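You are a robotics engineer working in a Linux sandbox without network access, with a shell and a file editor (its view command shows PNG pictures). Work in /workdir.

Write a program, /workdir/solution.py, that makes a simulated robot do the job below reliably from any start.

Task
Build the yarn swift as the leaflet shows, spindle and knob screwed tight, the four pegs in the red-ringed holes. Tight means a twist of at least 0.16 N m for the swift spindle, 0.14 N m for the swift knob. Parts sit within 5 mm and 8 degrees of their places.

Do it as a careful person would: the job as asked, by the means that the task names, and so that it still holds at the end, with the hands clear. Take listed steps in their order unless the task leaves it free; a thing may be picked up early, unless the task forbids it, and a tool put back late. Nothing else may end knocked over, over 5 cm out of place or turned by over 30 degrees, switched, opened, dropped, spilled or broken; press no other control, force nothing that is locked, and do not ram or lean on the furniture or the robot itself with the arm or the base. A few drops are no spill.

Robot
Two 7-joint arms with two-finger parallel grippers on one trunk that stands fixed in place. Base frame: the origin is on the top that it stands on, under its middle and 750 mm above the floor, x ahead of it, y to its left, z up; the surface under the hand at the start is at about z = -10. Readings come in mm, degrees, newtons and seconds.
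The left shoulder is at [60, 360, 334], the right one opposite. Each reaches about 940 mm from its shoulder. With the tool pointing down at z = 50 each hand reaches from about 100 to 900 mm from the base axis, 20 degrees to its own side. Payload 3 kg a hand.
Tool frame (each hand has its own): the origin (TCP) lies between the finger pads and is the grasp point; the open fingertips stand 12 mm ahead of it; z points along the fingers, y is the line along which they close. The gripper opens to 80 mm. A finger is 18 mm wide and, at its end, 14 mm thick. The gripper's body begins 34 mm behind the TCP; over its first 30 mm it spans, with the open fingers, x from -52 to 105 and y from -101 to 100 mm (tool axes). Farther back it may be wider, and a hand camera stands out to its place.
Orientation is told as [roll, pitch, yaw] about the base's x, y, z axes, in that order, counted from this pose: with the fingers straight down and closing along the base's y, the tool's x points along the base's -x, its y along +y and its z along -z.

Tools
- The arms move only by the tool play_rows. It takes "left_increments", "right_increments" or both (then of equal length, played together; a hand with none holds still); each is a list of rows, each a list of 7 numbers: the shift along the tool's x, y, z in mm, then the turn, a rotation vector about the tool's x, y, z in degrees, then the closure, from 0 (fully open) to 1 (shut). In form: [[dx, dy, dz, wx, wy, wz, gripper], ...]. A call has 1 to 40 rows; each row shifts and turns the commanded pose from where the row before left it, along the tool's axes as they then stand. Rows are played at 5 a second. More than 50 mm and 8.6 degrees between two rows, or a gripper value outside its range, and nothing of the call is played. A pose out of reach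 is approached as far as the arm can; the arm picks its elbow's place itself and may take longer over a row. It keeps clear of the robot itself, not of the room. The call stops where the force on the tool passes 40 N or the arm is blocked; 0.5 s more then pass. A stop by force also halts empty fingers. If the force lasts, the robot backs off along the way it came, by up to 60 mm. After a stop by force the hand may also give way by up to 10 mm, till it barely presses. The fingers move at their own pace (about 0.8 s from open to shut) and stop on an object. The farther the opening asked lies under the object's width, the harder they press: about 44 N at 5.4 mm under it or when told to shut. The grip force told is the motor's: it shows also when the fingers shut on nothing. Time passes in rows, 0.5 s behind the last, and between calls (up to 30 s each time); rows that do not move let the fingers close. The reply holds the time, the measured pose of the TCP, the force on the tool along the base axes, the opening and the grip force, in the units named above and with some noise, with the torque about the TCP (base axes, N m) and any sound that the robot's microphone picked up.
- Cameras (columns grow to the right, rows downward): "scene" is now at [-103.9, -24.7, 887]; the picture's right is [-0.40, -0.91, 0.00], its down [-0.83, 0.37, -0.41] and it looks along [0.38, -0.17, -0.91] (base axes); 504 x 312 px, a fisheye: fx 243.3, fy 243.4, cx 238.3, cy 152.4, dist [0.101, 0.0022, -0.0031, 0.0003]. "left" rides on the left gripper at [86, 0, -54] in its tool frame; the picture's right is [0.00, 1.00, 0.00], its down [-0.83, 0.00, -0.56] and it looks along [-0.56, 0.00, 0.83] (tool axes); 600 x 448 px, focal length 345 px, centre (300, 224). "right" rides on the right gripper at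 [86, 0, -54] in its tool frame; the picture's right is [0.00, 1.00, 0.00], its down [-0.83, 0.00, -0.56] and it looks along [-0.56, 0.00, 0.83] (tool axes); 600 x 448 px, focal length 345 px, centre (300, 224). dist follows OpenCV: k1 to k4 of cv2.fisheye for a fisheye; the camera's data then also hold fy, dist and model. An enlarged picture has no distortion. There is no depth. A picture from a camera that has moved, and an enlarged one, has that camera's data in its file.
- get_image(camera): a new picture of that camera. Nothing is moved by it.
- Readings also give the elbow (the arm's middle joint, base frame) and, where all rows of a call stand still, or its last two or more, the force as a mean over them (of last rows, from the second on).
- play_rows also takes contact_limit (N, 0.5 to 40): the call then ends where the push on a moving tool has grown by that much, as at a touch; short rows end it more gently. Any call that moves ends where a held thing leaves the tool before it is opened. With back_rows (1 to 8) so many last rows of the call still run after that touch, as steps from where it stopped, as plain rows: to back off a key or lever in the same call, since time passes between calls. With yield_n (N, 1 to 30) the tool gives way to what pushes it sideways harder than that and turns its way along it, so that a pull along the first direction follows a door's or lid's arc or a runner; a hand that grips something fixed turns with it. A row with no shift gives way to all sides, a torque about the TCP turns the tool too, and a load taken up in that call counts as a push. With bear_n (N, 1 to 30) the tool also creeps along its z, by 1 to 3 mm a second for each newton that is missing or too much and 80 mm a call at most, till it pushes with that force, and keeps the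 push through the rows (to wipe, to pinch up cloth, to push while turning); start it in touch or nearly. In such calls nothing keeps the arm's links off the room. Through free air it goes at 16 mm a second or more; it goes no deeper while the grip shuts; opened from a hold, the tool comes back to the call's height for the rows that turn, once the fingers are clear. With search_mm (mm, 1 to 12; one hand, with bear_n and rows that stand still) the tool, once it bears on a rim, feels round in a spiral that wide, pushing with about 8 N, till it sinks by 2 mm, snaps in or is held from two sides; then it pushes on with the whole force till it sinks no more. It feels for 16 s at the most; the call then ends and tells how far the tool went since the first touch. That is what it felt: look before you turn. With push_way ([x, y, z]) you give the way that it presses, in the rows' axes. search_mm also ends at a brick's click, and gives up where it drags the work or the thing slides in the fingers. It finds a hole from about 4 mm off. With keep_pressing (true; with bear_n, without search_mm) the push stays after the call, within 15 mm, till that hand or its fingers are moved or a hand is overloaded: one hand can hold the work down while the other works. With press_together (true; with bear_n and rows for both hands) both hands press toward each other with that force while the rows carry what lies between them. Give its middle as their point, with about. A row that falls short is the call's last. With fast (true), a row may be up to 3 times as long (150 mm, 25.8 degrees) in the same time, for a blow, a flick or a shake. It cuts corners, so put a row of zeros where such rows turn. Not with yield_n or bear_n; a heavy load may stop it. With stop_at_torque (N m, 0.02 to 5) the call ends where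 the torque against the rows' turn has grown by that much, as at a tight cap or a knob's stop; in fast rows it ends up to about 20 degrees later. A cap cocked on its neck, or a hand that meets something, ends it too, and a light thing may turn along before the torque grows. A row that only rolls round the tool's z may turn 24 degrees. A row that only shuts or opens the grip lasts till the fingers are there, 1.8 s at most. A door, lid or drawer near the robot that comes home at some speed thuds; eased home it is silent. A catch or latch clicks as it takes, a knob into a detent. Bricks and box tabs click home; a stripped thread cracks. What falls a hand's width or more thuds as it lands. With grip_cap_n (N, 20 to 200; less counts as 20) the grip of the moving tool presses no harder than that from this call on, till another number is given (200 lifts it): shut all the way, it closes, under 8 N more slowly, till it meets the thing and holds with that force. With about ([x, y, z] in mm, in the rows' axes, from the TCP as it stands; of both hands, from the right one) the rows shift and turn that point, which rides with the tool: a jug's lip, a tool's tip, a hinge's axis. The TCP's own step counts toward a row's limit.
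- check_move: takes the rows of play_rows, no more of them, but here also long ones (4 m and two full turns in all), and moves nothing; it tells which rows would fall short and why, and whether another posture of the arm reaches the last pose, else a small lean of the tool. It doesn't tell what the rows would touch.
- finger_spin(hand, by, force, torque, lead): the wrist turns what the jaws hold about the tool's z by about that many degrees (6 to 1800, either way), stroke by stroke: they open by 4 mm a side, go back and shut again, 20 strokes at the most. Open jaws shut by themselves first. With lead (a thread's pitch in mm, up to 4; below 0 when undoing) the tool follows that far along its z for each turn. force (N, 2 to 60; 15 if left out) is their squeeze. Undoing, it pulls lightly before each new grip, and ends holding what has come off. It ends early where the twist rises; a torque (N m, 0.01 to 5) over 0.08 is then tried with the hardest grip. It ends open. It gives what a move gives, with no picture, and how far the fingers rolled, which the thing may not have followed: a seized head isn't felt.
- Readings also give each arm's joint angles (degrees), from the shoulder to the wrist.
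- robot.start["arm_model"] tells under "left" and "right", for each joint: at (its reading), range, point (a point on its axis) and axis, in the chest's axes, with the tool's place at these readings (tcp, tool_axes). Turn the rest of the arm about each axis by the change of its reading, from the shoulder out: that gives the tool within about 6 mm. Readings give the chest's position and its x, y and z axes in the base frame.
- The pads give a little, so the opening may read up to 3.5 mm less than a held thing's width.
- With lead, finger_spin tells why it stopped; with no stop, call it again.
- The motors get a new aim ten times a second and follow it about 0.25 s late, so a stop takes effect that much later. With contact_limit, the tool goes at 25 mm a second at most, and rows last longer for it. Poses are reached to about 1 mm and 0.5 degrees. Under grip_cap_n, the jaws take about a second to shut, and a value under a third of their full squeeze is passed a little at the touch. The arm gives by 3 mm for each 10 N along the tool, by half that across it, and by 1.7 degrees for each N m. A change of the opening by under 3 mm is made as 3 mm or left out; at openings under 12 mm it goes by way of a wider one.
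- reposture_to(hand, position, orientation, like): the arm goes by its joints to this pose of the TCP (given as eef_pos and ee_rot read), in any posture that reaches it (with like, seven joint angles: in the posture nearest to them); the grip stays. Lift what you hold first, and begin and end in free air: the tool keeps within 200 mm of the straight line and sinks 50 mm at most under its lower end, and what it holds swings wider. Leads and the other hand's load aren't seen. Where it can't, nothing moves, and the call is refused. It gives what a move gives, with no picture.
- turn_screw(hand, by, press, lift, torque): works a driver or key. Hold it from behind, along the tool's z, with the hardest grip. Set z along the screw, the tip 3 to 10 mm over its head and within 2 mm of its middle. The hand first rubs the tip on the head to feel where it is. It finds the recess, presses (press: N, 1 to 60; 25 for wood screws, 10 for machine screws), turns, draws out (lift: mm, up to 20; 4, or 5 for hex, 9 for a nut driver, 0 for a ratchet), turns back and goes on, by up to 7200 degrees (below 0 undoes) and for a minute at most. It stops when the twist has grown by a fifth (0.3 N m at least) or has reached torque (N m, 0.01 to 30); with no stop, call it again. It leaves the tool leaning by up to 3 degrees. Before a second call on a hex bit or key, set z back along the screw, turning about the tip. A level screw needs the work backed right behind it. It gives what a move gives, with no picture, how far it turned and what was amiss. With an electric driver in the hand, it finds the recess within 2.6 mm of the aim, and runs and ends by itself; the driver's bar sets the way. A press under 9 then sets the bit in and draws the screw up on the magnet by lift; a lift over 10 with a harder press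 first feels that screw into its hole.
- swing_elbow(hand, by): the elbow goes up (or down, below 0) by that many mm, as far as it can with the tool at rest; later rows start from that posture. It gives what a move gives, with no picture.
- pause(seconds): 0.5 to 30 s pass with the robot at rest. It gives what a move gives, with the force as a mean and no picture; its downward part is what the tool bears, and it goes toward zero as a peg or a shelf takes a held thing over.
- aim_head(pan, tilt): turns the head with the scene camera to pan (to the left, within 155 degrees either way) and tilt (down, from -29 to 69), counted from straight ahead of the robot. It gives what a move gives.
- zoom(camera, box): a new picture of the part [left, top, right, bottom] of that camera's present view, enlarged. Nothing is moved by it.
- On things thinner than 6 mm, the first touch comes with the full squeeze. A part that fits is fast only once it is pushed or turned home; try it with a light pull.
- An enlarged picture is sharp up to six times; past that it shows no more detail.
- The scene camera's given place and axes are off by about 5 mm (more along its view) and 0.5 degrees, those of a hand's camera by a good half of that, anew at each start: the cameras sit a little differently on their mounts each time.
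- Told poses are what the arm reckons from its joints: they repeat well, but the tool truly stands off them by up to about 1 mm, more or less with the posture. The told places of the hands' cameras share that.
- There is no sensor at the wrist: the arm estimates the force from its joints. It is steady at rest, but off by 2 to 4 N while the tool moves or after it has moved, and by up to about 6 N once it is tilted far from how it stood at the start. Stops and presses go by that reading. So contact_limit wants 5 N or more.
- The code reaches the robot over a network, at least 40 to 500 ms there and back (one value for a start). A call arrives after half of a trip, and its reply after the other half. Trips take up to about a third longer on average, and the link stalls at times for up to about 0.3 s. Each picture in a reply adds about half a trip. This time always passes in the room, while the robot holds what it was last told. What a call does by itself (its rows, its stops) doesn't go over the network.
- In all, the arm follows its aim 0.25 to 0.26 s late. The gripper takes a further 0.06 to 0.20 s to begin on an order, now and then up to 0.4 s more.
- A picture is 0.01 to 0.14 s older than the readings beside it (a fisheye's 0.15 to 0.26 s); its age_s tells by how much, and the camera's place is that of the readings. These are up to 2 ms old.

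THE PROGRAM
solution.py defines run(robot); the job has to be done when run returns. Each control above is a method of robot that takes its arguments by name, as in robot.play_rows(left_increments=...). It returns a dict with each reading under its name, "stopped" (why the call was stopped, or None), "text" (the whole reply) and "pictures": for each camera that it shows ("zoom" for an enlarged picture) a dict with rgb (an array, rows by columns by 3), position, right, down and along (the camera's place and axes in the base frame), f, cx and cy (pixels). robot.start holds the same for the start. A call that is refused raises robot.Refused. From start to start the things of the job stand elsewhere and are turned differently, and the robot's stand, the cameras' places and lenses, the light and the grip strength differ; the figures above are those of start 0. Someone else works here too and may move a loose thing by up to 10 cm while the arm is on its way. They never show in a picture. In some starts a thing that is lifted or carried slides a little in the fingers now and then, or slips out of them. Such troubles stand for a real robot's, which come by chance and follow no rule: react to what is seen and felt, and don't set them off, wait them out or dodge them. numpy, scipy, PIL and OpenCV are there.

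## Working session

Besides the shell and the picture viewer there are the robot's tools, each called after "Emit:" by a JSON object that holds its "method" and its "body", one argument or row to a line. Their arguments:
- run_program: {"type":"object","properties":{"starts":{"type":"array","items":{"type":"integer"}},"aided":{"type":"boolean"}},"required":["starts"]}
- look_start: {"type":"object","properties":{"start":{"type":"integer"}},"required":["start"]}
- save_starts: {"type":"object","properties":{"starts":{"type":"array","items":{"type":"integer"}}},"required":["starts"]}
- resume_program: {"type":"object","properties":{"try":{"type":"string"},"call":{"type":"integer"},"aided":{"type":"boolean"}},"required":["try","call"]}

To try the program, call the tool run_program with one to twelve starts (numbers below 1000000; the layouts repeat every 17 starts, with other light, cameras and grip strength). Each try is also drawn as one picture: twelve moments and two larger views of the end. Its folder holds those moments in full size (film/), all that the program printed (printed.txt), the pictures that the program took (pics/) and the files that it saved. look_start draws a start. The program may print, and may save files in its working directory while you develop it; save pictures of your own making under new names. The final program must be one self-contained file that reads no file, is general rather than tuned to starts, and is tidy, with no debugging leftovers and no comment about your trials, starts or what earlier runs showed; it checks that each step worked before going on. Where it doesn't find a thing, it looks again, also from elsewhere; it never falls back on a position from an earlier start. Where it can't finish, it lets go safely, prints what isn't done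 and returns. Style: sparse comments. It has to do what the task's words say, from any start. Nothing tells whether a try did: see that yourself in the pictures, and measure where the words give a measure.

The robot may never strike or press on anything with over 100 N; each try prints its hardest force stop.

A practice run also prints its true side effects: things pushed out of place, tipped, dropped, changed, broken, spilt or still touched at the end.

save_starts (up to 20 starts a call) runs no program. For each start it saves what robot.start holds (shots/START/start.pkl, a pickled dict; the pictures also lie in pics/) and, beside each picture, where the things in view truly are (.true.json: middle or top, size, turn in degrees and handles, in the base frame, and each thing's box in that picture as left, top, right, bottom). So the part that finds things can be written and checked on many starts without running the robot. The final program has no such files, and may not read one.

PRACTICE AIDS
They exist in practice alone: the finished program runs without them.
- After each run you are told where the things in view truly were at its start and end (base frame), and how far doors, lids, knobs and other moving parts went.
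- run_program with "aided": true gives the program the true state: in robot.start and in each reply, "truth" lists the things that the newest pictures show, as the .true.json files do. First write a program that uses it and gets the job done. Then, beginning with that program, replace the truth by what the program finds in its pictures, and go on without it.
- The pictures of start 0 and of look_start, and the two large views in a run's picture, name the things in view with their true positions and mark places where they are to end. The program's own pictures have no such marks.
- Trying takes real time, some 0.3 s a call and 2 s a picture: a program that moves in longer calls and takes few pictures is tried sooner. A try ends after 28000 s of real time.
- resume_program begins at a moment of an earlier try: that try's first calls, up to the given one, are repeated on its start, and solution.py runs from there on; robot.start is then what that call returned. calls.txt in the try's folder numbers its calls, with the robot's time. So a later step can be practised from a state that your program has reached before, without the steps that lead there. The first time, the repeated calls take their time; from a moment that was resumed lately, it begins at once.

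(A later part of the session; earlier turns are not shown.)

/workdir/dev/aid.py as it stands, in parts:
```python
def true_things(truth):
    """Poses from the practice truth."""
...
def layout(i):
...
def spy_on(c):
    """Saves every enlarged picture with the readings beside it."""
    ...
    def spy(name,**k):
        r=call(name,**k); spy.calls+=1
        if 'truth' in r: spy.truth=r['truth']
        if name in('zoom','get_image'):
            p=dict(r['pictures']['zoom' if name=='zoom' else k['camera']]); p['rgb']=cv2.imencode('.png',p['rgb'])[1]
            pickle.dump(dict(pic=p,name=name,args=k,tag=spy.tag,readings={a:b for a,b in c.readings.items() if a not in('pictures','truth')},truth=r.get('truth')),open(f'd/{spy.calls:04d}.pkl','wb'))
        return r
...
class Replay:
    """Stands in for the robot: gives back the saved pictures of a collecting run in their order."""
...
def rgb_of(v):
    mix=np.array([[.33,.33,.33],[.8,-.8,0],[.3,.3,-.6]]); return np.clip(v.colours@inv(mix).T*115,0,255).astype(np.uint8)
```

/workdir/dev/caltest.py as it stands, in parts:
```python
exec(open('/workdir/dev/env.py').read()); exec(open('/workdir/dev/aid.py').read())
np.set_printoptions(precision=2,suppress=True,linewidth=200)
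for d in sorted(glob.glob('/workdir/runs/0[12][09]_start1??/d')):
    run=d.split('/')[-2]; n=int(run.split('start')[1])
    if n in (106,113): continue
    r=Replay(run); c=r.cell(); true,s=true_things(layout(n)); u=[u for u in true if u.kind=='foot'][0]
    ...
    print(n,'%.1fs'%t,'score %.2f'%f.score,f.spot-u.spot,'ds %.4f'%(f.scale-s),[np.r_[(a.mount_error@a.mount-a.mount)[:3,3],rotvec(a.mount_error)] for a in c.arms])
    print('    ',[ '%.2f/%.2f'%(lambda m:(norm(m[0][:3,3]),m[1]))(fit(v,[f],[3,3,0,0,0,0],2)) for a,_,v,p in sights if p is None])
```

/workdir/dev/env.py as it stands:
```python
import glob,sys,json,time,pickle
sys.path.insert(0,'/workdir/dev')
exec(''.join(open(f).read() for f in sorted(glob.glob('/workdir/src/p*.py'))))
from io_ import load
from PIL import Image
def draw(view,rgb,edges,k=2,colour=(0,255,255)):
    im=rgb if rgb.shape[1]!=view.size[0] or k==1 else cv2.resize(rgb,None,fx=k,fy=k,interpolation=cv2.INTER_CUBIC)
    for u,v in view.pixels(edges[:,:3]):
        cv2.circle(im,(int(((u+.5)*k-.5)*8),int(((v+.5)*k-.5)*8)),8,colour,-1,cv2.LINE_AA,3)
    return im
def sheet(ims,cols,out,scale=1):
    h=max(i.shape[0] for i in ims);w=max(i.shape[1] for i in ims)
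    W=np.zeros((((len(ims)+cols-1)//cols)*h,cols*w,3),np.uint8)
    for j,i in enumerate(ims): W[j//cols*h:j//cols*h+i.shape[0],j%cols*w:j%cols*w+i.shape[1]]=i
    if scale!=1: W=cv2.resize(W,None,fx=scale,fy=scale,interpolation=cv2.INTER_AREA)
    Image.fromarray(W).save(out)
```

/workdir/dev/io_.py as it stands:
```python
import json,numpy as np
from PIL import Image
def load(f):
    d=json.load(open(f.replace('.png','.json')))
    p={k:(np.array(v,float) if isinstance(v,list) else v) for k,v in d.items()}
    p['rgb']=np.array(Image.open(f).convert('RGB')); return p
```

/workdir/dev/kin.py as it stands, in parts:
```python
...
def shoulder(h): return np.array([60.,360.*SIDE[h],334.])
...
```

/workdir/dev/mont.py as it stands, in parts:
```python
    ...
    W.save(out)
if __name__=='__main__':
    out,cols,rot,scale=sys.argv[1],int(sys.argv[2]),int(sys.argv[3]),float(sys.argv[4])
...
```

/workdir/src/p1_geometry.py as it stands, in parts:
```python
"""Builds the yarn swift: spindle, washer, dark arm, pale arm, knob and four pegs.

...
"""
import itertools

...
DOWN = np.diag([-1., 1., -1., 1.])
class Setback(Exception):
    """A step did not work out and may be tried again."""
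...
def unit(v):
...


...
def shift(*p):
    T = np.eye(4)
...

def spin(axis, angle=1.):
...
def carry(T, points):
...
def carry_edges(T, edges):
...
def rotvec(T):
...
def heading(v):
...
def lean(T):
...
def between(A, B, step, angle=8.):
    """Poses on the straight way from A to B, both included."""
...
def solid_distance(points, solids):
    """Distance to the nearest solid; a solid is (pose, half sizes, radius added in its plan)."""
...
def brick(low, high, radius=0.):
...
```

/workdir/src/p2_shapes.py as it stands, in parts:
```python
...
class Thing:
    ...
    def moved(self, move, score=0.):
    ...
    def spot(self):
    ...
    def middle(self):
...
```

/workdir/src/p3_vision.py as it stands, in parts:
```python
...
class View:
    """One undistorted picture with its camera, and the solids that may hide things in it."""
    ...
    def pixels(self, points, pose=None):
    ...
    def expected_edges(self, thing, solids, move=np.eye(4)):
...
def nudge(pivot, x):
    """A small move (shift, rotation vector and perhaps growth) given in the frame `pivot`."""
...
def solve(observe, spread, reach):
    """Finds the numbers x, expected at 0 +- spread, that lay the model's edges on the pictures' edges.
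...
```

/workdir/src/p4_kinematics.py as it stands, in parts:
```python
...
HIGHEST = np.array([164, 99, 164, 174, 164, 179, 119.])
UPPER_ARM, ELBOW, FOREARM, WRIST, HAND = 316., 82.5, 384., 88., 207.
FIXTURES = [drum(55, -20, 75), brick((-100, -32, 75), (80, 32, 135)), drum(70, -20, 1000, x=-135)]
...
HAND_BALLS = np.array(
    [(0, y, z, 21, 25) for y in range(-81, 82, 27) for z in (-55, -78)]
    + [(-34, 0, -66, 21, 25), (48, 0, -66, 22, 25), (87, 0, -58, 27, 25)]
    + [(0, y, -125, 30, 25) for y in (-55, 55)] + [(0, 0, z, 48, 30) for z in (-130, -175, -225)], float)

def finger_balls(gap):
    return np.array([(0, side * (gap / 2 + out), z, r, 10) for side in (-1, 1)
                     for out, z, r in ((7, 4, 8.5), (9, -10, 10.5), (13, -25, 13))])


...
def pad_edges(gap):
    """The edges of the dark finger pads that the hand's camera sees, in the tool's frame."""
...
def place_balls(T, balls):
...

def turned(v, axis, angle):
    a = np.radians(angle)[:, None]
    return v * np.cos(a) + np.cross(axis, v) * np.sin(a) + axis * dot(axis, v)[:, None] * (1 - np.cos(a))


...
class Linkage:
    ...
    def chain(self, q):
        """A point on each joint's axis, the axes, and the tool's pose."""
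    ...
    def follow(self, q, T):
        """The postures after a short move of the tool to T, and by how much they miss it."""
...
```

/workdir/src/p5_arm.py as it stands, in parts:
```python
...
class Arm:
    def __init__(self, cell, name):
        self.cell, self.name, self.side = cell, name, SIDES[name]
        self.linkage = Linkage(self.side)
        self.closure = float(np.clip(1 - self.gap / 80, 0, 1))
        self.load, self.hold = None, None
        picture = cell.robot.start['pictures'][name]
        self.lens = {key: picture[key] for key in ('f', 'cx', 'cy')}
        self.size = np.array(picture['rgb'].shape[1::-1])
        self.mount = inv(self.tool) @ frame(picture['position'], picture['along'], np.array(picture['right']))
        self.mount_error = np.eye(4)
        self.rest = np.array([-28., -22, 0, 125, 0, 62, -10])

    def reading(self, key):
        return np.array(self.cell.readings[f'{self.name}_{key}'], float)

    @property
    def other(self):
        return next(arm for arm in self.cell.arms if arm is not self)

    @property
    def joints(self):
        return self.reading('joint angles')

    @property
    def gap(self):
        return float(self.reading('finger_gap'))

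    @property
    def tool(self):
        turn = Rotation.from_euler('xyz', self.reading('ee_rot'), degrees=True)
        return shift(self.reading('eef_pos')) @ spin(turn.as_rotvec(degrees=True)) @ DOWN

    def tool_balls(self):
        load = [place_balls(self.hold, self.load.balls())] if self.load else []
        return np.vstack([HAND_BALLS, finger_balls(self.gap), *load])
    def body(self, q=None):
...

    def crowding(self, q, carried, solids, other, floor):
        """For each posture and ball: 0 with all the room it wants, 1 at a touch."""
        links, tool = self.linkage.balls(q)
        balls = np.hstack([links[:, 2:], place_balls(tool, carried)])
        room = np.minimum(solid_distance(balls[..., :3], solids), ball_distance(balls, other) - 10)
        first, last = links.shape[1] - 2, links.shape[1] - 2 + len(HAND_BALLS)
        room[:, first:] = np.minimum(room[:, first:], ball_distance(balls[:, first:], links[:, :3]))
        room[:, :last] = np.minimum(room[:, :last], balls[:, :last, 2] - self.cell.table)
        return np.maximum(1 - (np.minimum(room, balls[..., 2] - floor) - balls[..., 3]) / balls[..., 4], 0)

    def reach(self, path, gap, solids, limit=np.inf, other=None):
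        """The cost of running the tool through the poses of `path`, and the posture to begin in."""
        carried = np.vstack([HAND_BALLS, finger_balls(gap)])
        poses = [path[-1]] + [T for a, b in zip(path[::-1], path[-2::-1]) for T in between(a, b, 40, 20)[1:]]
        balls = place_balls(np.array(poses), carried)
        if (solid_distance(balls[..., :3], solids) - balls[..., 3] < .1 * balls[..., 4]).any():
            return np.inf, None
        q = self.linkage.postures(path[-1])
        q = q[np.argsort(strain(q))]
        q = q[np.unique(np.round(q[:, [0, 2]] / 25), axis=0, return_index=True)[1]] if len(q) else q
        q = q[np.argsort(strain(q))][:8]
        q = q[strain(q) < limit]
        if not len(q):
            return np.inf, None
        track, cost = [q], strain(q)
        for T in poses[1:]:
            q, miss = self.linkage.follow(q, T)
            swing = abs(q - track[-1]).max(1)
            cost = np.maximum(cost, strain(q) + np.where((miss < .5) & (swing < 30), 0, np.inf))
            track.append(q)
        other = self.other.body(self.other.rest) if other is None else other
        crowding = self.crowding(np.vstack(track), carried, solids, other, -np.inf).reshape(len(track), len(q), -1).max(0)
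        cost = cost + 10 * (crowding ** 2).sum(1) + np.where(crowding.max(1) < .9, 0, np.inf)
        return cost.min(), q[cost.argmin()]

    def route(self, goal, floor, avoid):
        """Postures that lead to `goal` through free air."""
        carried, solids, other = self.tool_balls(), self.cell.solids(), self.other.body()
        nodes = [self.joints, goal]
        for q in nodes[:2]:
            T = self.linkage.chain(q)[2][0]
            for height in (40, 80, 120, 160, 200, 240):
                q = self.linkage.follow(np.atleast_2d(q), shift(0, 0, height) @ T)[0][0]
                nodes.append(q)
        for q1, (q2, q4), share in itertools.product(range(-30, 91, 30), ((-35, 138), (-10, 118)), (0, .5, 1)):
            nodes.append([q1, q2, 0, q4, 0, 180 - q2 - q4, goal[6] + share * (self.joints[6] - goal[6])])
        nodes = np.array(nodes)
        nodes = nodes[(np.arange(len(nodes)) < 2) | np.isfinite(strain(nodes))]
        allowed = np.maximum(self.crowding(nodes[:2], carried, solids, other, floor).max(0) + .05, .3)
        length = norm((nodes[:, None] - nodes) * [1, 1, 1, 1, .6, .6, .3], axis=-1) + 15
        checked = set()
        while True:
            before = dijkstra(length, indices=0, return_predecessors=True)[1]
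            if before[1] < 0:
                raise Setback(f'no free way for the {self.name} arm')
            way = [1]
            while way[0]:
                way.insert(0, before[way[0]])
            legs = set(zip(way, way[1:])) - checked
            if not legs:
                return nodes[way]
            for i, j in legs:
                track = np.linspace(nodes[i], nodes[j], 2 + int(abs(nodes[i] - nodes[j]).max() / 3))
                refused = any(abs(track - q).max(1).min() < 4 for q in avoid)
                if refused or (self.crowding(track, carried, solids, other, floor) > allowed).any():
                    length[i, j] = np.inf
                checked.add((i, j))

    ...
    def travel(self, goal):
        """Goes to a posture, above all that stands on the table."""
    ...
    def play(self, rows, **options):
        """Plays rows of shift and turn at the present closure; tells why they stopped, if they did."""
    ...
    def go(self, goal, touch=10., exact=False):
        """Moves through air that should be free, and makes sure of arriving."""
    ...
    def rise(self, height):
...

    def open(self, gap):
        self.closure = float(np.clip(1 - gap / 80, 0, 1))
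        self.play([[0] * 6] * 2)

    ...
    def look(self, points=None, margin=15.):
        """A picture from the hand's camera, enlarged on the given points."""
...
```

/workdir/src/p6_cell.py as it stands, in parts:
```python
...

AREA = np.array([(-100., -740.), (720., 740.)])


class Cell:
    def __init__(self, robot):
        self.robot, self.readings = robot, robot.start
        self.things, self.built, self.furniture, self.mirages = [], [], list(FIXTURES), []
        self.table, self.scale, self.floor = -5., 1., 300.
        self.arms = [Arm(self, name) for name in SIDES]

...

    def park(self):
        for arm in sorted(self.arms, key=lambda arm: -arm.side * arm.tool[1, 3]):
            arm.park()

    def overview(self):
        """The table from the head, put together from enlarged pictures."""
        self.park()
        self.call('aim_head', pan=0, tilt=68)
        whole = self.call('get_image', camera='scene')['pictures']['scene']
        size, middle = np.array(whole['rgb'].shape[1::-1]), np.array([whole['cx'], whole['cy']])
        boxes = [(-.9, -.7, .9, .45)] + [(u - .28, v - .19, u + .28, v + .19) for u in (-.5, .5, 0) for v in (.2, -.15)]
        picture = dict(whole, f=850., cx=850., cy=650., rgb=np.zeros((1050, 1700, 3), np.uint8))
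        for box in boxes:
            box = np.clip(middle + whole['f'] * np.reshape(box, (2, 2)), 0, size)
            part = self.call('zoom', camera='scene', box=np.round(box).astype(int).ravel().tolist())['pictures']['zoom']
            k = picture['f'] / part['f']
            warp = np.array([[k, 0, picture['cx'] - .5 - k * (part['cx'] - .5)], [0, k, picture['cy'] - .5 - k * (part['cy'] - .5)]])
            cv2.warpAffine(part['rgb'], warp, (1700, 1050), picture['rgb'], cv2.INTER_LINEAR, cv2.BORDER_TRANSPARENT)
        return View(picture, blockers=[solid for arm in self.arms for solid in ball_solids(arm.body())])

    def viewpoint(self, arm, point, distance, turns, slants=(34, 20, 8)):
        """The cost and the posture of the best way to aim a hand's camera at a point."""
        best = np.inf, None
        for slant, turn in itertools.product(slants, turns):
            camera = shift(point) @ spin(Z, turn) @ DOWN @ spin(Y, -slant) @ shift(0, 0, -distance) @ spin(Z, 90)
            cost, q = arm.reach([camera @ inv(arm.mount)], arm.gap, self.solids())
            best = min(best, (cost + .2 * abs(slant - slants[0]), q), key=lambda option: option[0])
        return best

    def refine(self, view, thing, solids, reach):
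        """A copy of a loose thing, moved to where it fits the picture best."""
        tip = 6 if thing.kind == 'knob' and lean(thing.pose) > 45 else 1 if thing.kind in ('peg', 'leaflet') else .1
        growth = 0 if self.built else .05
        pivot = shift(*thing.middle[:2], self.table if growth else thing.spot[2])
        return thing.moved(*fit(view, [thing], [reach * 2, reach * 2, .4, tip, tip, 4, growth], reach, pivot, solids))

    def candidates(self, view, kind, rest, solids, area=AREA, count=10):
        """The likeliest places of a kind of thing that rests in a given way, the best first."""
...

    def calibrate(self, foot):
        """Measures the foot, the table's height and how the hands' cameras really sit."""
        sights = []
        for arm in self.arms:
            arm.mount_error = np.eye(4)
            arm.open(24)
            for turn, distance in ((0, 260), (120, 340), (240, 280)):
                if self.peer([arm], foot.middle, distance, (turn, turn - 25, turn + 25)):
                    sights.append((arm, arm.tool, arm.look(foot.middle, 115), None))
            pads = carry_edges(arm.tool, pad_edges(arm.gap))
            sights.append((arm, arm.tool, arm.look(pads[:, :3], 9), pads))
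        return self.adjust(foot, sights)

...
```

```bash
cd /workdir && python3 - <<'E'
p='/workdir/dev/caltest.py'; s=open(p).read()
s=s.replace("    if n in (106,113): continue","    if n in (106,113) or (sys.argv[1:] and str(n) not in sys.argv[1:]): continue")
s=s.replace("    print('    ',[","    for a,tool,v,p in sights:\n        v.pose=tool@a.mount_error@a.mount; ims.append(draw(v,rgb_of(v).copy(),v.expected_edges(f,[]) if p is None else p,1,(0,120,255)))\n    print('    ',[")
s=s.replace("for d in sorted","ims=[]\nfor d in sorted")+"if sys.argv[1:]: sheet(ims,4,'/tmp/o.png',.8)\n"
open(p,'w').write(s)
E
python3 dev/caltest.py 100 112
```

```text
100 3.1s score 0.65 [-1.48 -0.37 -1.28] ds 0.0017 [array([-1.62,  1.02,  1.96, -0.03,  0.13, -0.2 ]), array([-4.5 ,  2.22,  1.28, -0.08,  0.44, -0.31])]
     ['0.23/0.79', '0.58/0.81', '0.80/0.79', '1.81/0.51', '0.95/0.60', '1.03/0.52']
112 2.8s score 0.70 [0.   0.24 3.21] ds -0.0110 [array([ 2.08,  0.59,  1.52,  0.18, -0.34, -0.24]), array([ 3.35, -2.31,  2.64,  0.25,  0.04, -0.15])]
     ['0.29/0.77', '0.48/0.71', '0.40/0.81', '0.91/0.65', '1.29/0.67', '0.13/0.74']
```

View /tmp/o.png

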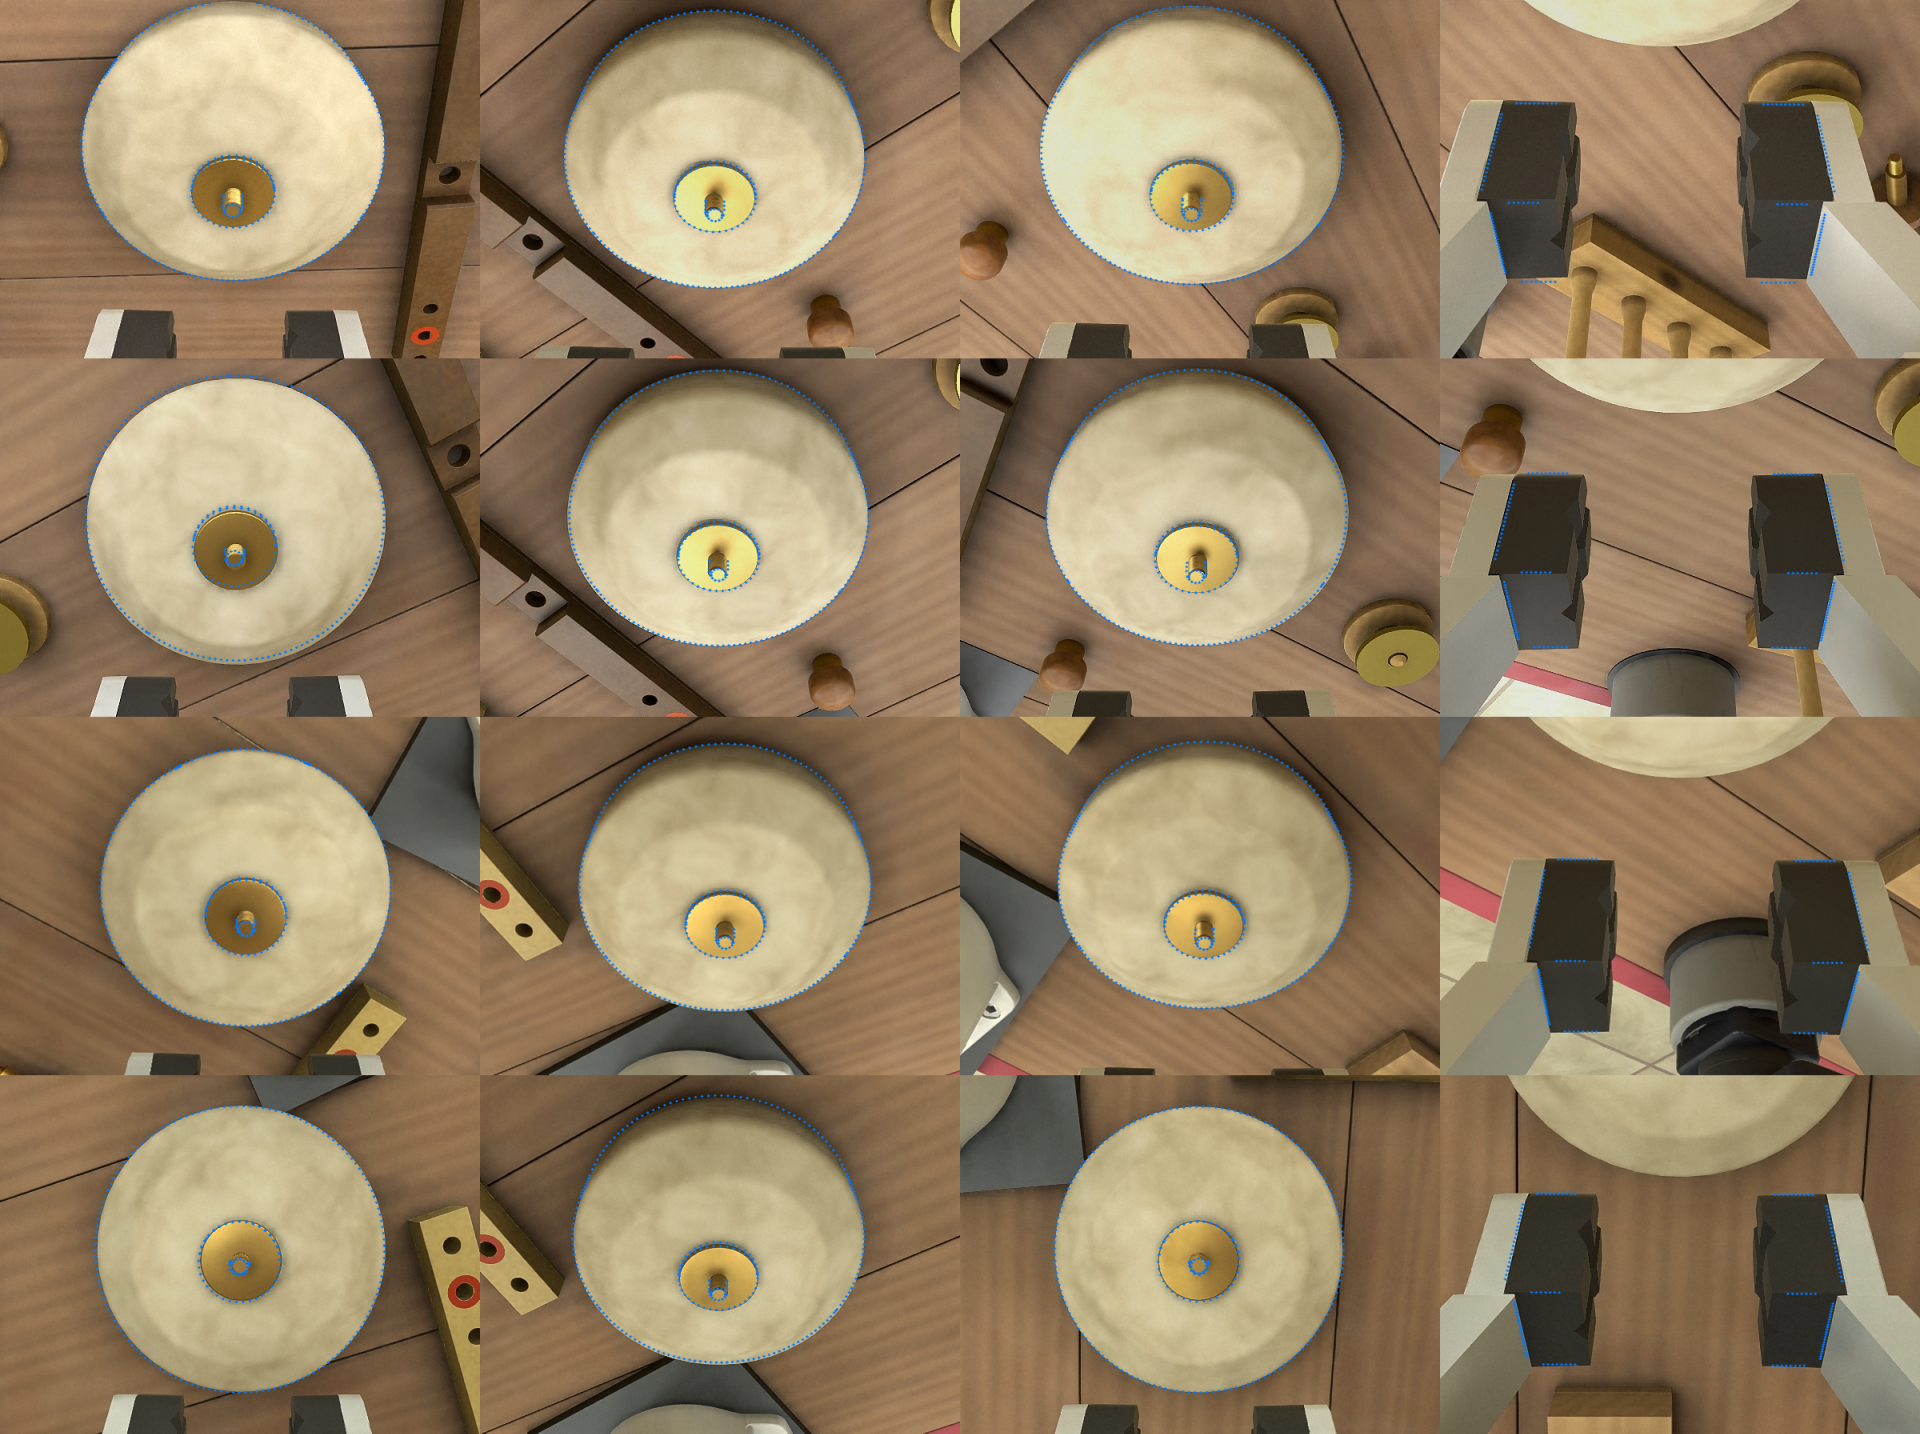

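```bash
cd /workdir && python3 - <<'E'
p='/workdir/src/p4_kinematics.py'; s=open(p).read()
s=s.replace('''

def finger_balls(gap):''','''
ROLLING_BALLS = np.array([(87 * np.cos(a), 87 * np.sin(a), -62, 29, 35) for a in np.radians(range(0, 360, 24))])


def finger_balls(gap):''',1).replace("float)\n\nROLLING","float)\nROLLING")
open(p,'w').write(s)
p='/workdir/src/p5_arm.py'; s=open(p).read()
s=s.replace("def reach(self, path, gap, solids, limit=np.inf, other=None):","def reach(self, path, gap, solids, limit=np.inf, other=None, rolling=False):")
s=s.replace("carried = np.vstack([HAND_BALLS, finger_balls(gap)])","carried = np.vstack([HAND_BALLS, finger_balls(gap)] + [ROLLING_BALLS] * rolling)")
s=s.replace('''    def open(self, gap):''','''    def roll(self, angle, sink=0., **options):
        """Turns the tool clockwise about its own axis."""
        count = 1 + int(abs(angle) / 22)
        return self.play([[0, 0, sink / count, 0, 0, angle / count]] * count, **options)

    def wind(self, reading):
        self.roll(self.side * (self.joints[6] - reading))

    def open(self, gap):''')
open(p,'w').write(s)

p='/workdir/src/p6_cell.py'; s=open(p).read()
s=s[:s.index('    def calibrate(')]
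s=s.replace("AREA = np.array([(-100., -740.), (720., 740.)])","AREA = np.array([(-100., -740.), (720., 740.)])\nWALLS = [brick((790, -2000, -500), (900, 2000, 2000)), brick((-500, -900, -500), (900, -800, 2000))]\nLIKELY, SURE = .36, .42")
s=s.replace("list(FIXTURES), []","FIXTURES + WALLS, []")
s=s.replace("        self.arms = [Arm","        self.head_error = np.eye(4)\n        self.arms = [Arm")
s=s.replace("return View(picture, blockers=[","return View(picture, self.head_error, [")
a=s.index('    def viewpoint('); b=s.index('    def refine(')
s=s[:a]+'''    def peer(self, point, distance, slants=(25, 12, 40)):
        """Aims a hand's camera at a point; returns that arm, or None where neither can."""
        best, solids = (np.inf, None, None), self.solids()
        around = [solid for solid in solids if solid_distance(point, [solid]) > 0]
        for slant, turn, arm in itertools.product(slants, range(0, 360, 45), self.arms):
            extra = .3 * abs(slant - slants[0]) + 3 * arm.parked
            camera = shift(point) @ spin(Z, turn) @ DOWN @ spin(Y, -slant) @ shift(0, 0, -distance) @ spin(Z, 90)
            if extra < best[0] and solid_distance(np.linspace(point, camera[:3, 3], 40)[4:], around).min() > 12:
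                cost, q = arm.reach([camera @ inv(arm.mount)], arm.gap, solids, best[0] - extra)
                if cost + extra < best[0]:
                    best = cost + extra, arm, q
        _, arm, q = best
        if arm:
            arm.visit(q)
        return arm

    def outlooks(self):
        """Pictures of the whole table: from the head, then piece by piece from the hands."""
        yield self.overview()
        for x, y in ((250, -520), (250, 520), (450, -220), (450, 220), (170, 0), (0, -560), (0, 560)):
            arm = self.peer(np.array([x, y, self.table + 50]), 420)
            if arm:
                arm.open(80)
                yield arm.look()

'''+s[b:]
s+='''    def track(self, arm, thing):
        """Brings a loose thing's pose up to date with the hand's camera; tells whether it was seen."""
        solids, guess = self.solids([thing]), thing
        for again in (False, True):
            if again:
                view, area = arm.look(thing.middle, 190), thing.middle[:2] + [[-270], [270]]
                guesses = [guess for rest in RESTS[thing.kind] for guess in self.candidates(view, thing.kind, rest, solids, area, 6)]
                guess = max(guesses, key=lambda guess: guess.score, default=thing)
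            found = self.refine(arm.look(guess.spine, 45), guess, solids, 7)
            if found.score > SURE:
                thing.form, thing.pose, thing.score = found.form, found.pose, found.score
                return True
        return False

    def discover(self, view, kind):
        """A thing of this kind that the picture suggests and a close look bears out."""
        for rest in RESTS[kind]:
            tried = 0
            for guess in self.candidates(view, kind, rest, self.solids()):
                known = any(old.form == guess.form and norm(old.middle - guess.middle) < 15 for old in self.mirages)
                if guess.score > LIKELY and tried < 2 and not known:
                    tried += 1
                    arm = self.peer(guess.middle, 300)
                    if arm and self.track(arm, guess):
                        return guess
                    self.mirages.append(guess)
        return None

    def survey(self, kinds):
        """Finds those of the listed things whose places are not known."""
        views, fresh, self.mirages = [], self.outlooks(), []
        for count, kind in enumerate(kinds, 1):
            if len(self.every(kind)) >= kinds[:count].count(kind):
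                continue
            for view in itertools.chain(list(views), fresh):
                views = [view] + [old for old in views if old is not view]
                thing = self.discover(view, kind)
                if thing:
                    self.things.append(thing)
                    break
            else:
                raise Setback(f'the {kind} was not found')

    def every(self, kind):
        return [thing for thing in self.things if thing.kind == kind]

    def orient(self):
        """Finds the leaflet and the foot; the foot tells the kit's size, the table's height and the cameras' errors."""
        self.things = []
        view = self.overview()
        for kind in ('leaflet', 'foot'):
            self.things += [guess for guess in self.candidates(view, kind, RESTS[kind][0], self.solids())[:1] if guess.score > SURE]
        if not self.every('foot'):
            raise Setback('the foot was not found')
        foot = self.things[-1]
        measures = [measure for measure in (self.calibrate(arm, foot) for arm in self.arms) if measure]
        if not measures:
            raise Setback('the foot is out of reach')
        self.table, self.scale = np.mean([(measure.spot[2], measure.scale) for measure in measures], axis=0)
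        seen = foot.at(0, 0, 35)
        foot.pose, foot.scale = shift(*measures[-1].spot[:2], self.table), self.scale
        error = foot.at(0, 0, 35) - view.eye - unit(seen - view.eye) * norm(seen - view.eye) * self.scale / (seen[2] - view.table) * 35
        self.built, self.floor = [foot], self.table + 140

    def calibrate(self, arm, foot):
        """Measures the foot and how the hand's camera really sits, from two heights and four rolls of the wrist."""
        top = foot.at(0, 0, 70)
        options = []
        for slant, turn, roll in itertools.product((0, 12, 24, -15, -30), (0, -40, 40), (0, 180)):
            aim = shift(top) @ spin(Z, heading(top - arm.linkage.shoulder) + turn) @ spin(Y, slant) @ spin(Z, roll) @ DOWN
            cost, q = arm.reach([aim @ shift(0, 0, -230), aim @ shift(0, 0, -80)], 24, self.solids(), rolling=True)
            options.append((cost + .2 * abs(slant), q))
        cost, q = min(options, key=lambda option: option[0])
        if cost == np.inf:
            return None
        arm.mount_error = np.eye(4)
        arm.open(24)
        arm.visit(np.append(q[:6], 90))
        foot, sights = foot.moved(np.eye(4)), []
        planned = foot.spot
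        if not self.track(arm, foot) or norm(foot.spot - planned) > 30:
            raise Setback('the foot is not where it was seen')
        for far, reading in ((1, 90), (1, -90), (0, -180), (0, 0)):
            arm.wind(reading)
            if len(sights) == 2:
                arm.go(arm.tool @ shift(0, 0, 150), 15)
            arm.play([[0] * 6])
            sights.append((arm.tool, arm.look(foot.middle, 105), far))
        sights.append((arm.tool, arm.look(carry(arm.tool, pad_edges(arm.gap)[:, :3]), 12), None))
        foot, arm.mount_error = adjust_mount(foot, sights, arm.mount[:3, 3], arm.gap)
        if foot.score < SURE:
            raise Setback(f'the {arm.name} camera could not be set true')
        return foot
'''
s=s.replace('''        seen = foot.at(0, 0, 35)
        foot.pose, foot.scale = shift(*measures[-1].spot[:2], self.table), self.scale
        error = foot.at(0, 0, 35) - view.eye - unit(seen - view.eye) * norm(seen - view.eye) * self.scale / (seen[2] - view.table) * 35
''','''        seen = view.eye + (foot.spot - view.eye) * self.scale / foot.scale
        foot.pose, foot.scale = shift(*measures[-1].spot[:2], self.table), self.scale
        self.head_error = shift(foot.spot - seen)
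''')
s=s.replace('''        foot, sights = foot.moved(np.eye(4)), []
        planned = foot.spot
        if not self.track(arm, foot) or norm(foot.spot - planned) > 30:
            raise Setback('the foot is not where it was seen')
''','''        foot, sights = self.refine(arm.look(foot.middle, 130), foot, [], 24), []
        if foot.score < SURE:
            raise Setback('the foot is not where it was seen')
''')
open(p,'w').write(s)

p='/workdir/src/p5_arm.py'; s=open(p).read()
s=s.replace('''    def park(self):
        if abs(self.joints - self.rest).max() > 6:
            self.travel(self.rest)
''','''    @property
    def parked(self):
        return abs(self.joints - self.rest).max() < 6

    def park(self):
        if not self.parked:
            self.travel(self.rest)

    def visit(self, goal):
        self.other.park()
        self.travel(goal)
''')
s+='''

def adjust_mount(foot, sights, lens, gap):
    """Fits the foot and the error of a hand camera's mount to pictures of the foot and, last, of the finger pads.

    The unknowns: the foot's move (7), the mount's error (6) and the arm's drift at the far height (2).
    """
    def observe(x, start, chosen):
        for tool, view, far in chosen:
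            def move(y):
                y = y + start
                subject = tool if far is None else shift(*(far * y[13:]), 0) @ nudge(foot.pose, y[:7])
                return inv(nudge(tool @ shift(lens), y[7:13])) @ subject
            edges = carry_edges(move(x), pad_edges(gap)) if far is None else view.expected_edges(foot, [], move(x))
            yield view, edges, lambda y: view.pixels(carry(move(y) @ inv(move(x)), edges[:, :3]))

    def improve(start, chosen, spread, reach):
        x, score = solve(lambda x: observe(x, start, chosen), spread, reach)
        return start + x, score

    x, spread = np.zeros(15), [15, 15, 8, 0, 0, 0, .03, 3, 3, 3, .25, .25, .25, .5, .5]
    for reach in (20, 8, 4):
        x, _ = improve(x, sights[:-1], spread, reach)
    both = np.concatenate([sights[0][0][:3, 2], np.eye(15)[9, 3:]])
    x, _ = max((improve(x + depth * both, sights[-1:], [0] * 7 + [1] * 3 + [0] * 5, 2) for depth in range(-12, 13, 2)),
               key=lambda option: option[1])
    for reach in (3, 1.5):
        x, score = improve(x, sights, spread, reach)
    return foot.moved(nudge(foot.pose, x[:7]), score), nudge(shift(lens), x[7:13])
'''
open(p,'w').write(s)
E
cat > src/p7_handling.py <<'E'


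# ---------------------------------------------------------------- taking and carrying

HOVER = 170.
# Where the jaws may take a part: offset along its x, height, tilt, the width between the pads, and a cost.
BAR_GRIPS = [(36, 15, 0, 30, 0), (50, 15, 0, 30, 8), (42, 15, 15, 30, 10), (42, 15, -15, 30, 10)]
GRIPS = {
    'spindle': [(0, 101, 0, 12, 0), (0, 42, -90, 36, 0), (0, 42, -75, 36, 8), (0, 42, -105, 36, 8),
                (0, 28, 90, 36, 12), (0, 32, 105, 36, 12)],
    'washer': [(0, 9, 0, 56, 0), (0, 9, 12, 56, 15), (0, 9, -12, 56, 15)],
    'dark arm': BAR_GRIPS,
    'pale arm': BAR_GRIPS,
    'knob': [(0, 27, 0, 32, 0), (0, 26, 15, 32, 8), (0, 26, -15, 32, 8), (0, 25, 30, 32, 16), (0, 4, -90, 22, 0)],
    'peg': [(0, 90, 0, 13, 0), (0, 90, 15, 13, 8), (0, 90, -15, 13, 8), (0, 88, 30, 13, 16), (0, 45, -90, 13, 0)],
}
SCREWED = ('spindle', 'knob')
Grip = namedtuple('Grip', 'pose width opening cost')
Option = namedtuple('Option', 'cost arm grip pose posture', defaults=[np.inf] + [None] * 4)


def grips(thing):
    return [Grip(shift(x * thing.scale, 0, height * thing.scale) @ DOWN @ spin(Y, tilt), width * thing.scale,
                 min(width * thing.scale + 24, 80), cost) for x, height, tilt, width, cost in GRIPS[thing.kind]]


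def alike(thing, pose):
    """The poses in which a part looks as it does in this one."""
    return [pose @ spin(Z, angle) for angle in range(0, 360, 180 if isinstance(thing.shape, Bar) else 30)]


def cheapest(options):
    return min(options, key=lambda option: option[0], default=Option())


class Handling(Cell):
    def approach(self, arm, grip, poses, solids, height=HOVER, rolling=False):
        """The best way for an arm to come straight down on a part in one of the poses."""
        best = Option()
        for pose in poses:
            tool = pose @ grip.pose
            if abs(tool[2, 1]) < .15 and lean(tool @ DOWN) < (10 if rolling else 40):
                cost, q = arm.reach([shift(0, 0, height) @ tool, tool], grip.opening, solids, best.cost, rolling=rolling)
                best = cheapest([best, Option(cost + grip.cost, arm, grip, pose, q)])
        return best

    def delivery(self, arm, grip, thing, seats):
        solids = self.solids([thing] + self.built[1:2])
        return self.approach(arm, grip, [pose for seat in seats for pose in alike(thing, seat)], solids, 100, thing.kind in SCREWED)

    def pickup(self, thing, seats):
        """The best way to take a part, if possible such that the same hand can fit it."""
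        best = Option()
        for grip, arm in itertools.product(grips(thing), self.arms):
            if 2 * grip.cost < best.cost:
                option = self.approach(arm, grip, alike(thing, thing.pose), self.solids([thing]))
                if option.cost < best.cost:
                    onward = min(self.delivery(arm, grip, thing, seats).cost,
                                 100 + min(self.delivery(arm.other, grips(thing)[0], thing, seats).cost, 100))
                    best = cheapest([best, option._replace(cost=option.cost + onward)])
        return best
E
sed -i 's/^import itertools$/import itertools\nfrom collections import namedtuple/' src/p1_geometry.py
cat > dev/plantest.py <<'E'
exec(open('/workdir/dev/env.py').read()); exec(open('/workdir/dev/aid.py').read())
def world(n,cls=None):
    r=Replay('019_start100'); c=(cls or Handling)(r); c.readings=r.shots[0]['readings']
    c.things,s=true_things(layout(n)); c.scale=s; foot=c.every('foot')[0]; c.table=foot.spot[2]; foot.pose=shift(foot.spot); c.built=[foot]; c.floor=c.table+140
    P=c.every('peg')
    while len(P)<4:
        P.append(P[-1].moved(shift(P[-1].spot-P[-2].spot))); c.things.append(P[-1])
    return c
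if __name__=='__main__':
  for n in map(int,sys.argv[1:]):
    c=world(n); foot=c.built[0]; s=c.scale; t=time.time()
    def show(th,seats):
        o=c.pickup(th,seats)
        return '%s%.0f/%d'%(o.arm.name[0].upper(),o.cost,[g.cost==o.grip.cost and np.allclose(g.pose,o.grip.pose) for g in grips(th)].index(True)) if o.arm else 'NONE'
    out=[]
    for kind,h in (('spindle',56),('washer',141.3)):
        th=c.every(kind)[0]; seat=shift(foot.at(0,0,h)); out.append(show(th,[seat])); th.pose=seat; th.form=kind; c.built.append(th)
    print(n,foot.spot[:2],*out)
    old=[(t_,t_.pose,t_.form) for t_ in c.things]
    for yaw in (0,30,60):
        out=[]
        for kind,h,a in (('dark arm',145.3,0),('pale arm',145.3,90),('knob',169.3,0)):
            th=c.every(kind)[0]; seat=shift(foot.at(0,0,h))@spin(Z,yaw+a); out.append(show(th,[seat])); th.pose=seat
        for k,th in enumerate(c.every('peg')):
            seat=shift(foot.at(0,0,151.3))@spin(Z,yaw+90*k)@shift(140*s,0,0); out.append(show(th,[seat])); th.pose=seat; th.form='peg'
        print('    ',yaw,*out,'%.0fs'%(time.time()-t))
        for t_,p,f in old: t_.pose=p; t_.form=f
E
(python3 dev/plantest.py 0 1 2 3 4 5 6 7 8 > /tmp/a.txt 2>&1 & python3 dev/plantest.py 9 10 11 12 13 14 15 16 > /tmp/b.txt 2>&1; wait); cat /tmp/a.txt /tmp/b.txt
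```

```text
0 [281.  -1.] L128/3 R5/0
     0 R3/0 L2/0 R2/0 L30/2 L16/0 L26/1 L28/2 3s
     30 R3/0 L2/0 R2/0 L3/0 L22/2 L24/0 L28/2 6s
     60 R4/0 L2/0 R2/0 L3/0 L18/0 L26/1 L28/1 9s
1 [408. 264.] L102/1 L2/0
     0 L24/2 NONE R9/0 L16/0 L2/0 R27/1 L3/0 3s
     30 L25/1 NONE NONE L13/0 L23/0 L22/2 L3/0 5s
     60 L25/1 NONE R3/0 L12/0 R18/0 L3/0 L6/0 7s
2 [361.  22.] R133/4 L4/0
     0 R4/0 L1/0 L134/2 L4/0 L6/0 L22/0 L59/3 2s
     30 R4/0 L1/0 L148/2 L10/0 L8/0 L23/0 L59/3 3s
     60 R4/0 L1/0 L133/2 L4/0 L8/0 L23/0 L59/3 5s
3 [357. 127.] R103/1 R3/0
     0 R6/0 L3/0 L3/0 L19/0 L8/0 L21/0 L9/0 3s
     30 R6/0 L4/0 L3/0 L17/0 L26/1 L4/0 L14/0 5s
     60 R6/0 L3/0 L5/0 L16/0 L30/1 L4/0 L11/0 7s
4 [198. 162.] R201/1 R3/0
     0 L35/2 L28/2 NONE L40/2 R56/2 R30/0 L3/0 4s
     30 L107/0 L24/2 L260/2 NONE R210/0 L19/0 L3/0 6s
     60 L44/2 L26/2 NONE R5/0 L202/0 L3/0 L3/0 8s
5 [386. 263.] L103/1 R3/0
     0 L65/3 L2/0 R113/2 L8/0 L7/0 R25/0 L3/0 2s
     30 L66/3 L1/0 NONE L7/0 R23/2 L24/1 L3/0 5s
     60 L68/3 L2/0 R9/0 L7/0 R12/0 L3/0 L3/0 6s
6 [ 259. -221.] R120/1 R60/1
     0 L3/0 L12/0 R116/0 R31/1 R27/1 R73/3 R38/3 5s
     30 L4/0 L3/0 R116/0 R30/1 R27/1 R216/1 R19/1 8s
     60 L5/0 L3/0 R116/0 R30/1 R39/3 R216/1 R9/0 10s
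7 [171.  53.] R111/1 R3/0
     0 L4/0 L2/0 R2/0 NONE L58/3 L25/2 NONE 3s
     30 R3/0 L2/0 R2/0 L43/0 L58/2 L26/2 NONE 5s
     60 L2/0 L2/0 R2/0 L22/1 L28/2 L24/2 NONE 8s
8 [325.  18.] L104/1 R2/0
     0 R3/0 L1/0 L119/2 L11/0 L14/0 L28/2 L31/2 4s
     30 L2/0 L2/0 L123/2 L4/0 L23/2 L28/2 L31/2 7s
     60 R3/0 L2/0 L115/2 L4/0 L19/0 L28/2 L31/2 10s
9 [505.  81.] L102/1 R2/0
     0 L10/0 L1/0 R3/0 L3/0 L15/0 NONE NONE 2s
     30 L10/0 L1/0 R3/0 L3/0 L15/0 NONE NONE 3s
     60 L10/0 L1/0 R3/0 L3/0 L15/0 NONE NONE 5s
10 [225. 212.] L201/1 R3/0
     0 L43/2 R18/0 R201/0 R19/0 R25/2 L202/0 L4/0 5s
     30 L102/0 NONE L211/2 R8/0 L202/0 L37/1 L3/0 7s
     60 L116/0 R8/0 R201/0 R9/0 L202/0 L19/0 L3/0 11s
11 [168. 168.] R201/1 R3/0
     0 R3/0 L40/2 L206/0 NONE R247/3 R33/0 L3/0 4s
     30 R38/2 L33/2 L203/0 L60/2 R210/0 R24/1 L3/0 7s
     60 R4/0 L40/2 L203/0 R6/0 L202/0 L6/0 L3/0 10s
12 [311.  92.] L102/1 R2/0
     0 R34/1 L2/0 R121/2 L12/0 L21/1 L15/0 NONE 3s
     30 R34/1 L2/0 R2/0 L3/0 R30/1 L3/0 NONE 5s
     60 R34/1 L1/0 L7/0 NONE L35/1 L3/0 NONE 7s
13 [387. 166.] R102/1 L2/0
     0 L4/0 L2/0 L2/0 L2/0 L3/0 L20/2 L9/0 3s
     30 L3/0 L1/0 L2/0 L3/0 L20/2 L4/0 L16/0 5s
     60 L3/0 L3/0 L4/0 L2/0 R21/1 L3/0 L10/0 7s
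14 [408. -63.] R102/1 L3/0
     0 L4/0 R4/0 L32/0 L44/2 L43/2 L40/2 L29/2 4s
     30 L3/0 R3/0 L13/0 L46/2 L43/2 L40/2 L29/2 7s
     60 L4/0 R3/0 L13/0 L49/2 L43/2 L40/2 L28/2 10s
15 [357. 243.] R112/1 R3/0
     0 L10/0 L26/2 NONE L8/0 L9/0 R28/2 L3/0 3s
     30 L11/0 L25/2 NONE L8/0 R18/0 L21/2 L3/0 5s
     60 L16/0 L24/2 NONE L7/0 R20/0 L3/0 L3/0 7s
16 [351. 133.] R102/1 L3/0
     0 L4/0 L2/0 NONE L4/0 L8/0 L19/1 L3/0 3s
     30 L4/0 L2/0 L13/0 L2/0 L22/1 L3/0 L11/0 4s
     60 L5/0 L26/2 NONE L2/0 R26/1 L3/0 L15/0 6s
```

```bash
cd /workdir && cat > /tmp/t5.py <<'E'
__name__='x'; exec(open('/workdir/dev/plantest.py').read())
np.set_printoptions(precision=0,suppress=True,linewidth=200)
for n,kind,k in ((9,'peg',2),(9,'peg',3),(12,'peg',3),(7,'peg',3),(1,'pale arm',0)):
    c=world(n); th=c.every(kind)[k]; print(n,kind,th.spot,[round(norm((th.spot-a.linkage.shoulder)[:2])) for a in c.arms])
    for a in c.arms:
        for gi,g in enumerate(grips(th)[:4]):
            row=[]
            for H in (1,40,100,170):
                o=c.approach(a,g,alike(th,th.pose),c.solids([th]),H); o2=c.approach(a,g,alike(th,th.pose),[],H)
                row.append('%.0f/%.0f'%(o.cost,o2.cost))
            if row[0]!='inf/inf': print('   ',a.name,gi,row)
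E
python3 /tmp/t5.py
```

```text
9 peg [ 169. -246.   -5.] [616, 158]
    left 1 ['19/13', '21/15', 'inf/inf', 'inf/inf']
    left 2 ['18/11', '19/13', '23/17', 'inf/inf']
    left 3 ['inf/21', 'inf/22', 'inf/34', 'inf/inf']
    right 1 ['48/34', 'inf/54', 'inf/inf', 'inf/inf']
    right 2 ['57/34', 'inf/54', 'inf/inf', 'inf/inf']
    right 3 ['inf/48', 'inf/inf', 'inf/inf', 'inf/inf']
9 peg [ 168. -295.   -5.] [664, 126]
    left 1 ['inf/25', 'inf/33', 'inf/inf', 'inf/inf']
    left 2 ['28/20', 'inf/29', 'inf/inf', 'inf/inf']
    left 3 ['inf/21', 'inf/23', 'inf/inf', 'inf/inf']
    right 1 ['inf/43', 'inf/inf', 'inf/inf', 'inf/inf']
    right 2 ['53/43', 'inf/inf', 'inf/inf', 'inf/inf']
    right 3 ['inf/48', 'inf/inf', 'inf/inf', 'inf/inf']
12 peg [ 156. -228.   -3.] [596, 163]
    left 1 ['17/13', '18/13', 'inf/inf', 'inf/inf']
    left 2 ['16/11', '16/11', '22/15', 'inf/inf']
    left 3 ['inf/22', 'inf/22', 'inf/35', 'inf/inf']
    right 1 ['54/34', 'inf/inf', 'inf/inf', 'inf/inf']
    right 2 ['55/34', 'inf/inf', 'inf/inf', 'inf/inf']
    right 3 ['inf/47', 'inf/50', 'inf/inf', 'inf/inf']
7 peg [ 196. -308.   -1.] [682, 146]
    left 1 ['37/23', '42/24', 'inf/inf', 'inf/inf']
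    left 2 ['24/18', '26/19', '40/22', 'inf/inf']
    left 3 ['28/23', '28/23', 'inf/49', 'inf/inf']
    right 1 ['47/44', 'inf/inf', 'inf/inf', 'inf/inf']
    right 2 ['47/43', 'inf/inf', 'inf/inf', 'inf/inf']
    right 3 ['inf/49', 'inf/inf', 'inf/inf', 'inf/inf']
1 pale arm [185. 520.  -7.] [203, 889]
    left 0 ['14/14', 'inf/inf', 'inf/inf', 'inf/inf']
    left 1 ['21/21', 'inf/inf', 'inf/inf', 'inf/inf']
    left 2 ['23/23', '65/56', 'inf/inf', 'inf/inf']
    left 3 ['23/23', '31/31', 'inf/inf', 'inf/inf']
```

```bash
cd /workdir && python3 - <<'E'
p='/workdir/src/p5_arm.py'; s=open(p).read()
s=s.replace("        self.rest = np.array([-28., -22, 0, 125, 0, 62, -10])\n","")
s=s.replace("self.other.rest","REST").replace("self.rest","REST")
s=s.replace('''    def crowding(self, q, carried, solids, other, floor):
        """For each posture and ball: 0 with all the room it wants, 1 at a touch."""''','''    def crowding(self, q, carried, solids, other):
        """For each posture and ball: 0 with all the room it wants, 1 at a touch."""''')
s=s.replace("return np.maximum(1 - (np.minimum(room, balls[..., 2] - floor) - balls[..., 3]) / balls[..., 4], 0)","return np.maximum(1 - (room - balls[..., 3]) / balls[..., 4], 0)")
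s=s.replace("carried, solids, other, -np.inf)","carried, solids, other)")
s=s.replace('''        for q in nodes[:2]:
            T = self.linkage.chain(q)[2][0]
            for height in (40, 80, 120, 160, 200, 240):
                q = self.linkage.follow(np.atleast_2d(q), shift(0, 0, height) @ T)[0][0]
                nodes.append(q)
''','''        for q, slant in itertools.product(nodes[:2], (0, 1)):
            T = self.linkage.chain(q)[2][0]
            for distance in (40, 80, 120, 160, 200, 240):
                q = self.linkage.follow(np.atleast_2d(q), shift(distance * unit(Z + slant * outward(T[:3, 3]))) @ T)[0][0]
                nodes.append(q)
''')
s=s.replace('''        allowed = np.maximum(self.crowding(nodes[:2], carried, solids, other, floor).max(0) + .05, .3)
''','''
        def tightness(track):
            balls = place_balls(self.linkage.chain(track)[2], carried)
            depth = floor - (balls[..., 2] - balls[..., 3]).min(1)
            return np.column_stack([self.crowding(track, carried, solids, other), depth / 60])

        allowed = np.maximum(tightness(nodes[:2]).max(0) + .05, .3)
''')
s=s.replace("(self.crowding(track, carried, solids, other, floor) > allowed)","(tightness(track) > allowed)")
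s=s.replace("((-35, 138), (-10, 118))","((-35, 138), (-10, 118), (-25, 110))")
open(p,'w').write(s)
p='/workdir/src/p4_kinematics.py'; s=open(p).read()
s=s.replace("UPPER_ARM, ELBOW,","REST = np.array([50., -45, 0, 95, 0, 130, -45])\nUPPER_ARM, ELBOW,",1)
s=s.replace('''def turned(v''','''def outward(point):
    """The level direction away from the nearer shoulder."""
    return unit(np.array([point[0] - 60, point[1] - np.copysign(360, point[1]), 0]))


def turned(v''')
open(p,'w').write(s)
E
cat > solution.py <<'E'
exec(open('/workdir/dev/env.py').read()); exec(open('/workdir/dev/aid.py').read())
np.set_printoptions(precision=1,suppress=True,linewidth=200)
def run(robot):
    c=Cell(robot); L,R=c.arms; spy=spy_on(c); spy.tag='scene'
    for a in c.arms:
        if a.tool[2,3]<340: a.rise(340-a.tool[2,3])
    c.orient(); print(c.table,c.scale,c.built[0].spot,c.head_error[:3,3],[np.r_[(a.mount_error@a.mount-a.mount)[:3,3],rotvec(a.mount_error)*10] for a in c.arms])
    truth=robot.start['truth']
    print([t for t in truth if 'foot' in t['name']])
    first=True
    for yaw in (0,90):
        T=shift(330,-90,260)@spin(Z,45+yaw)@DOWN
        cost,q=L.reach([T],24,c.solids()); L.visit(q)
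        for z in (60,160,260):
            for bearing in (45,90):
                d=spin(Z,bearing)[:3,0]
                A=shift(np.array([60,-360,z])+320*d-T[:3,3])@T
                rows=[[*(inv(L.tool)@A)[:3,3],0,0,0,L.closure]]+[[*(T[:3,:3].T@(-8*d)),0,0,0,L.closure]]*32
                r=robot.check_move(left_increments=[[float(v) for v in row] for row in rows])
                if first: print({k:v for k,v in r.items() if k not in('truth','pictures')}); first=False
                Q=[L.joints[None]]
                for P in between(T,A,20)[1:]: Q=[L.linkage.follow(Q[-1],P)[0]]
                for i in range(1,33): Q.append(L.linkage.follow(Q[-1],shift(-8*i*d)@A)[0])
                cr=L.crowding(np.vstack(Q),L.tool_balls(),FIXTURES,R.body()).max(1)
                print(yaw,z,bearing,'my touch row',1+np.argmax(cr>1),r['text'][:200])
E
```

```text
(no output)
```

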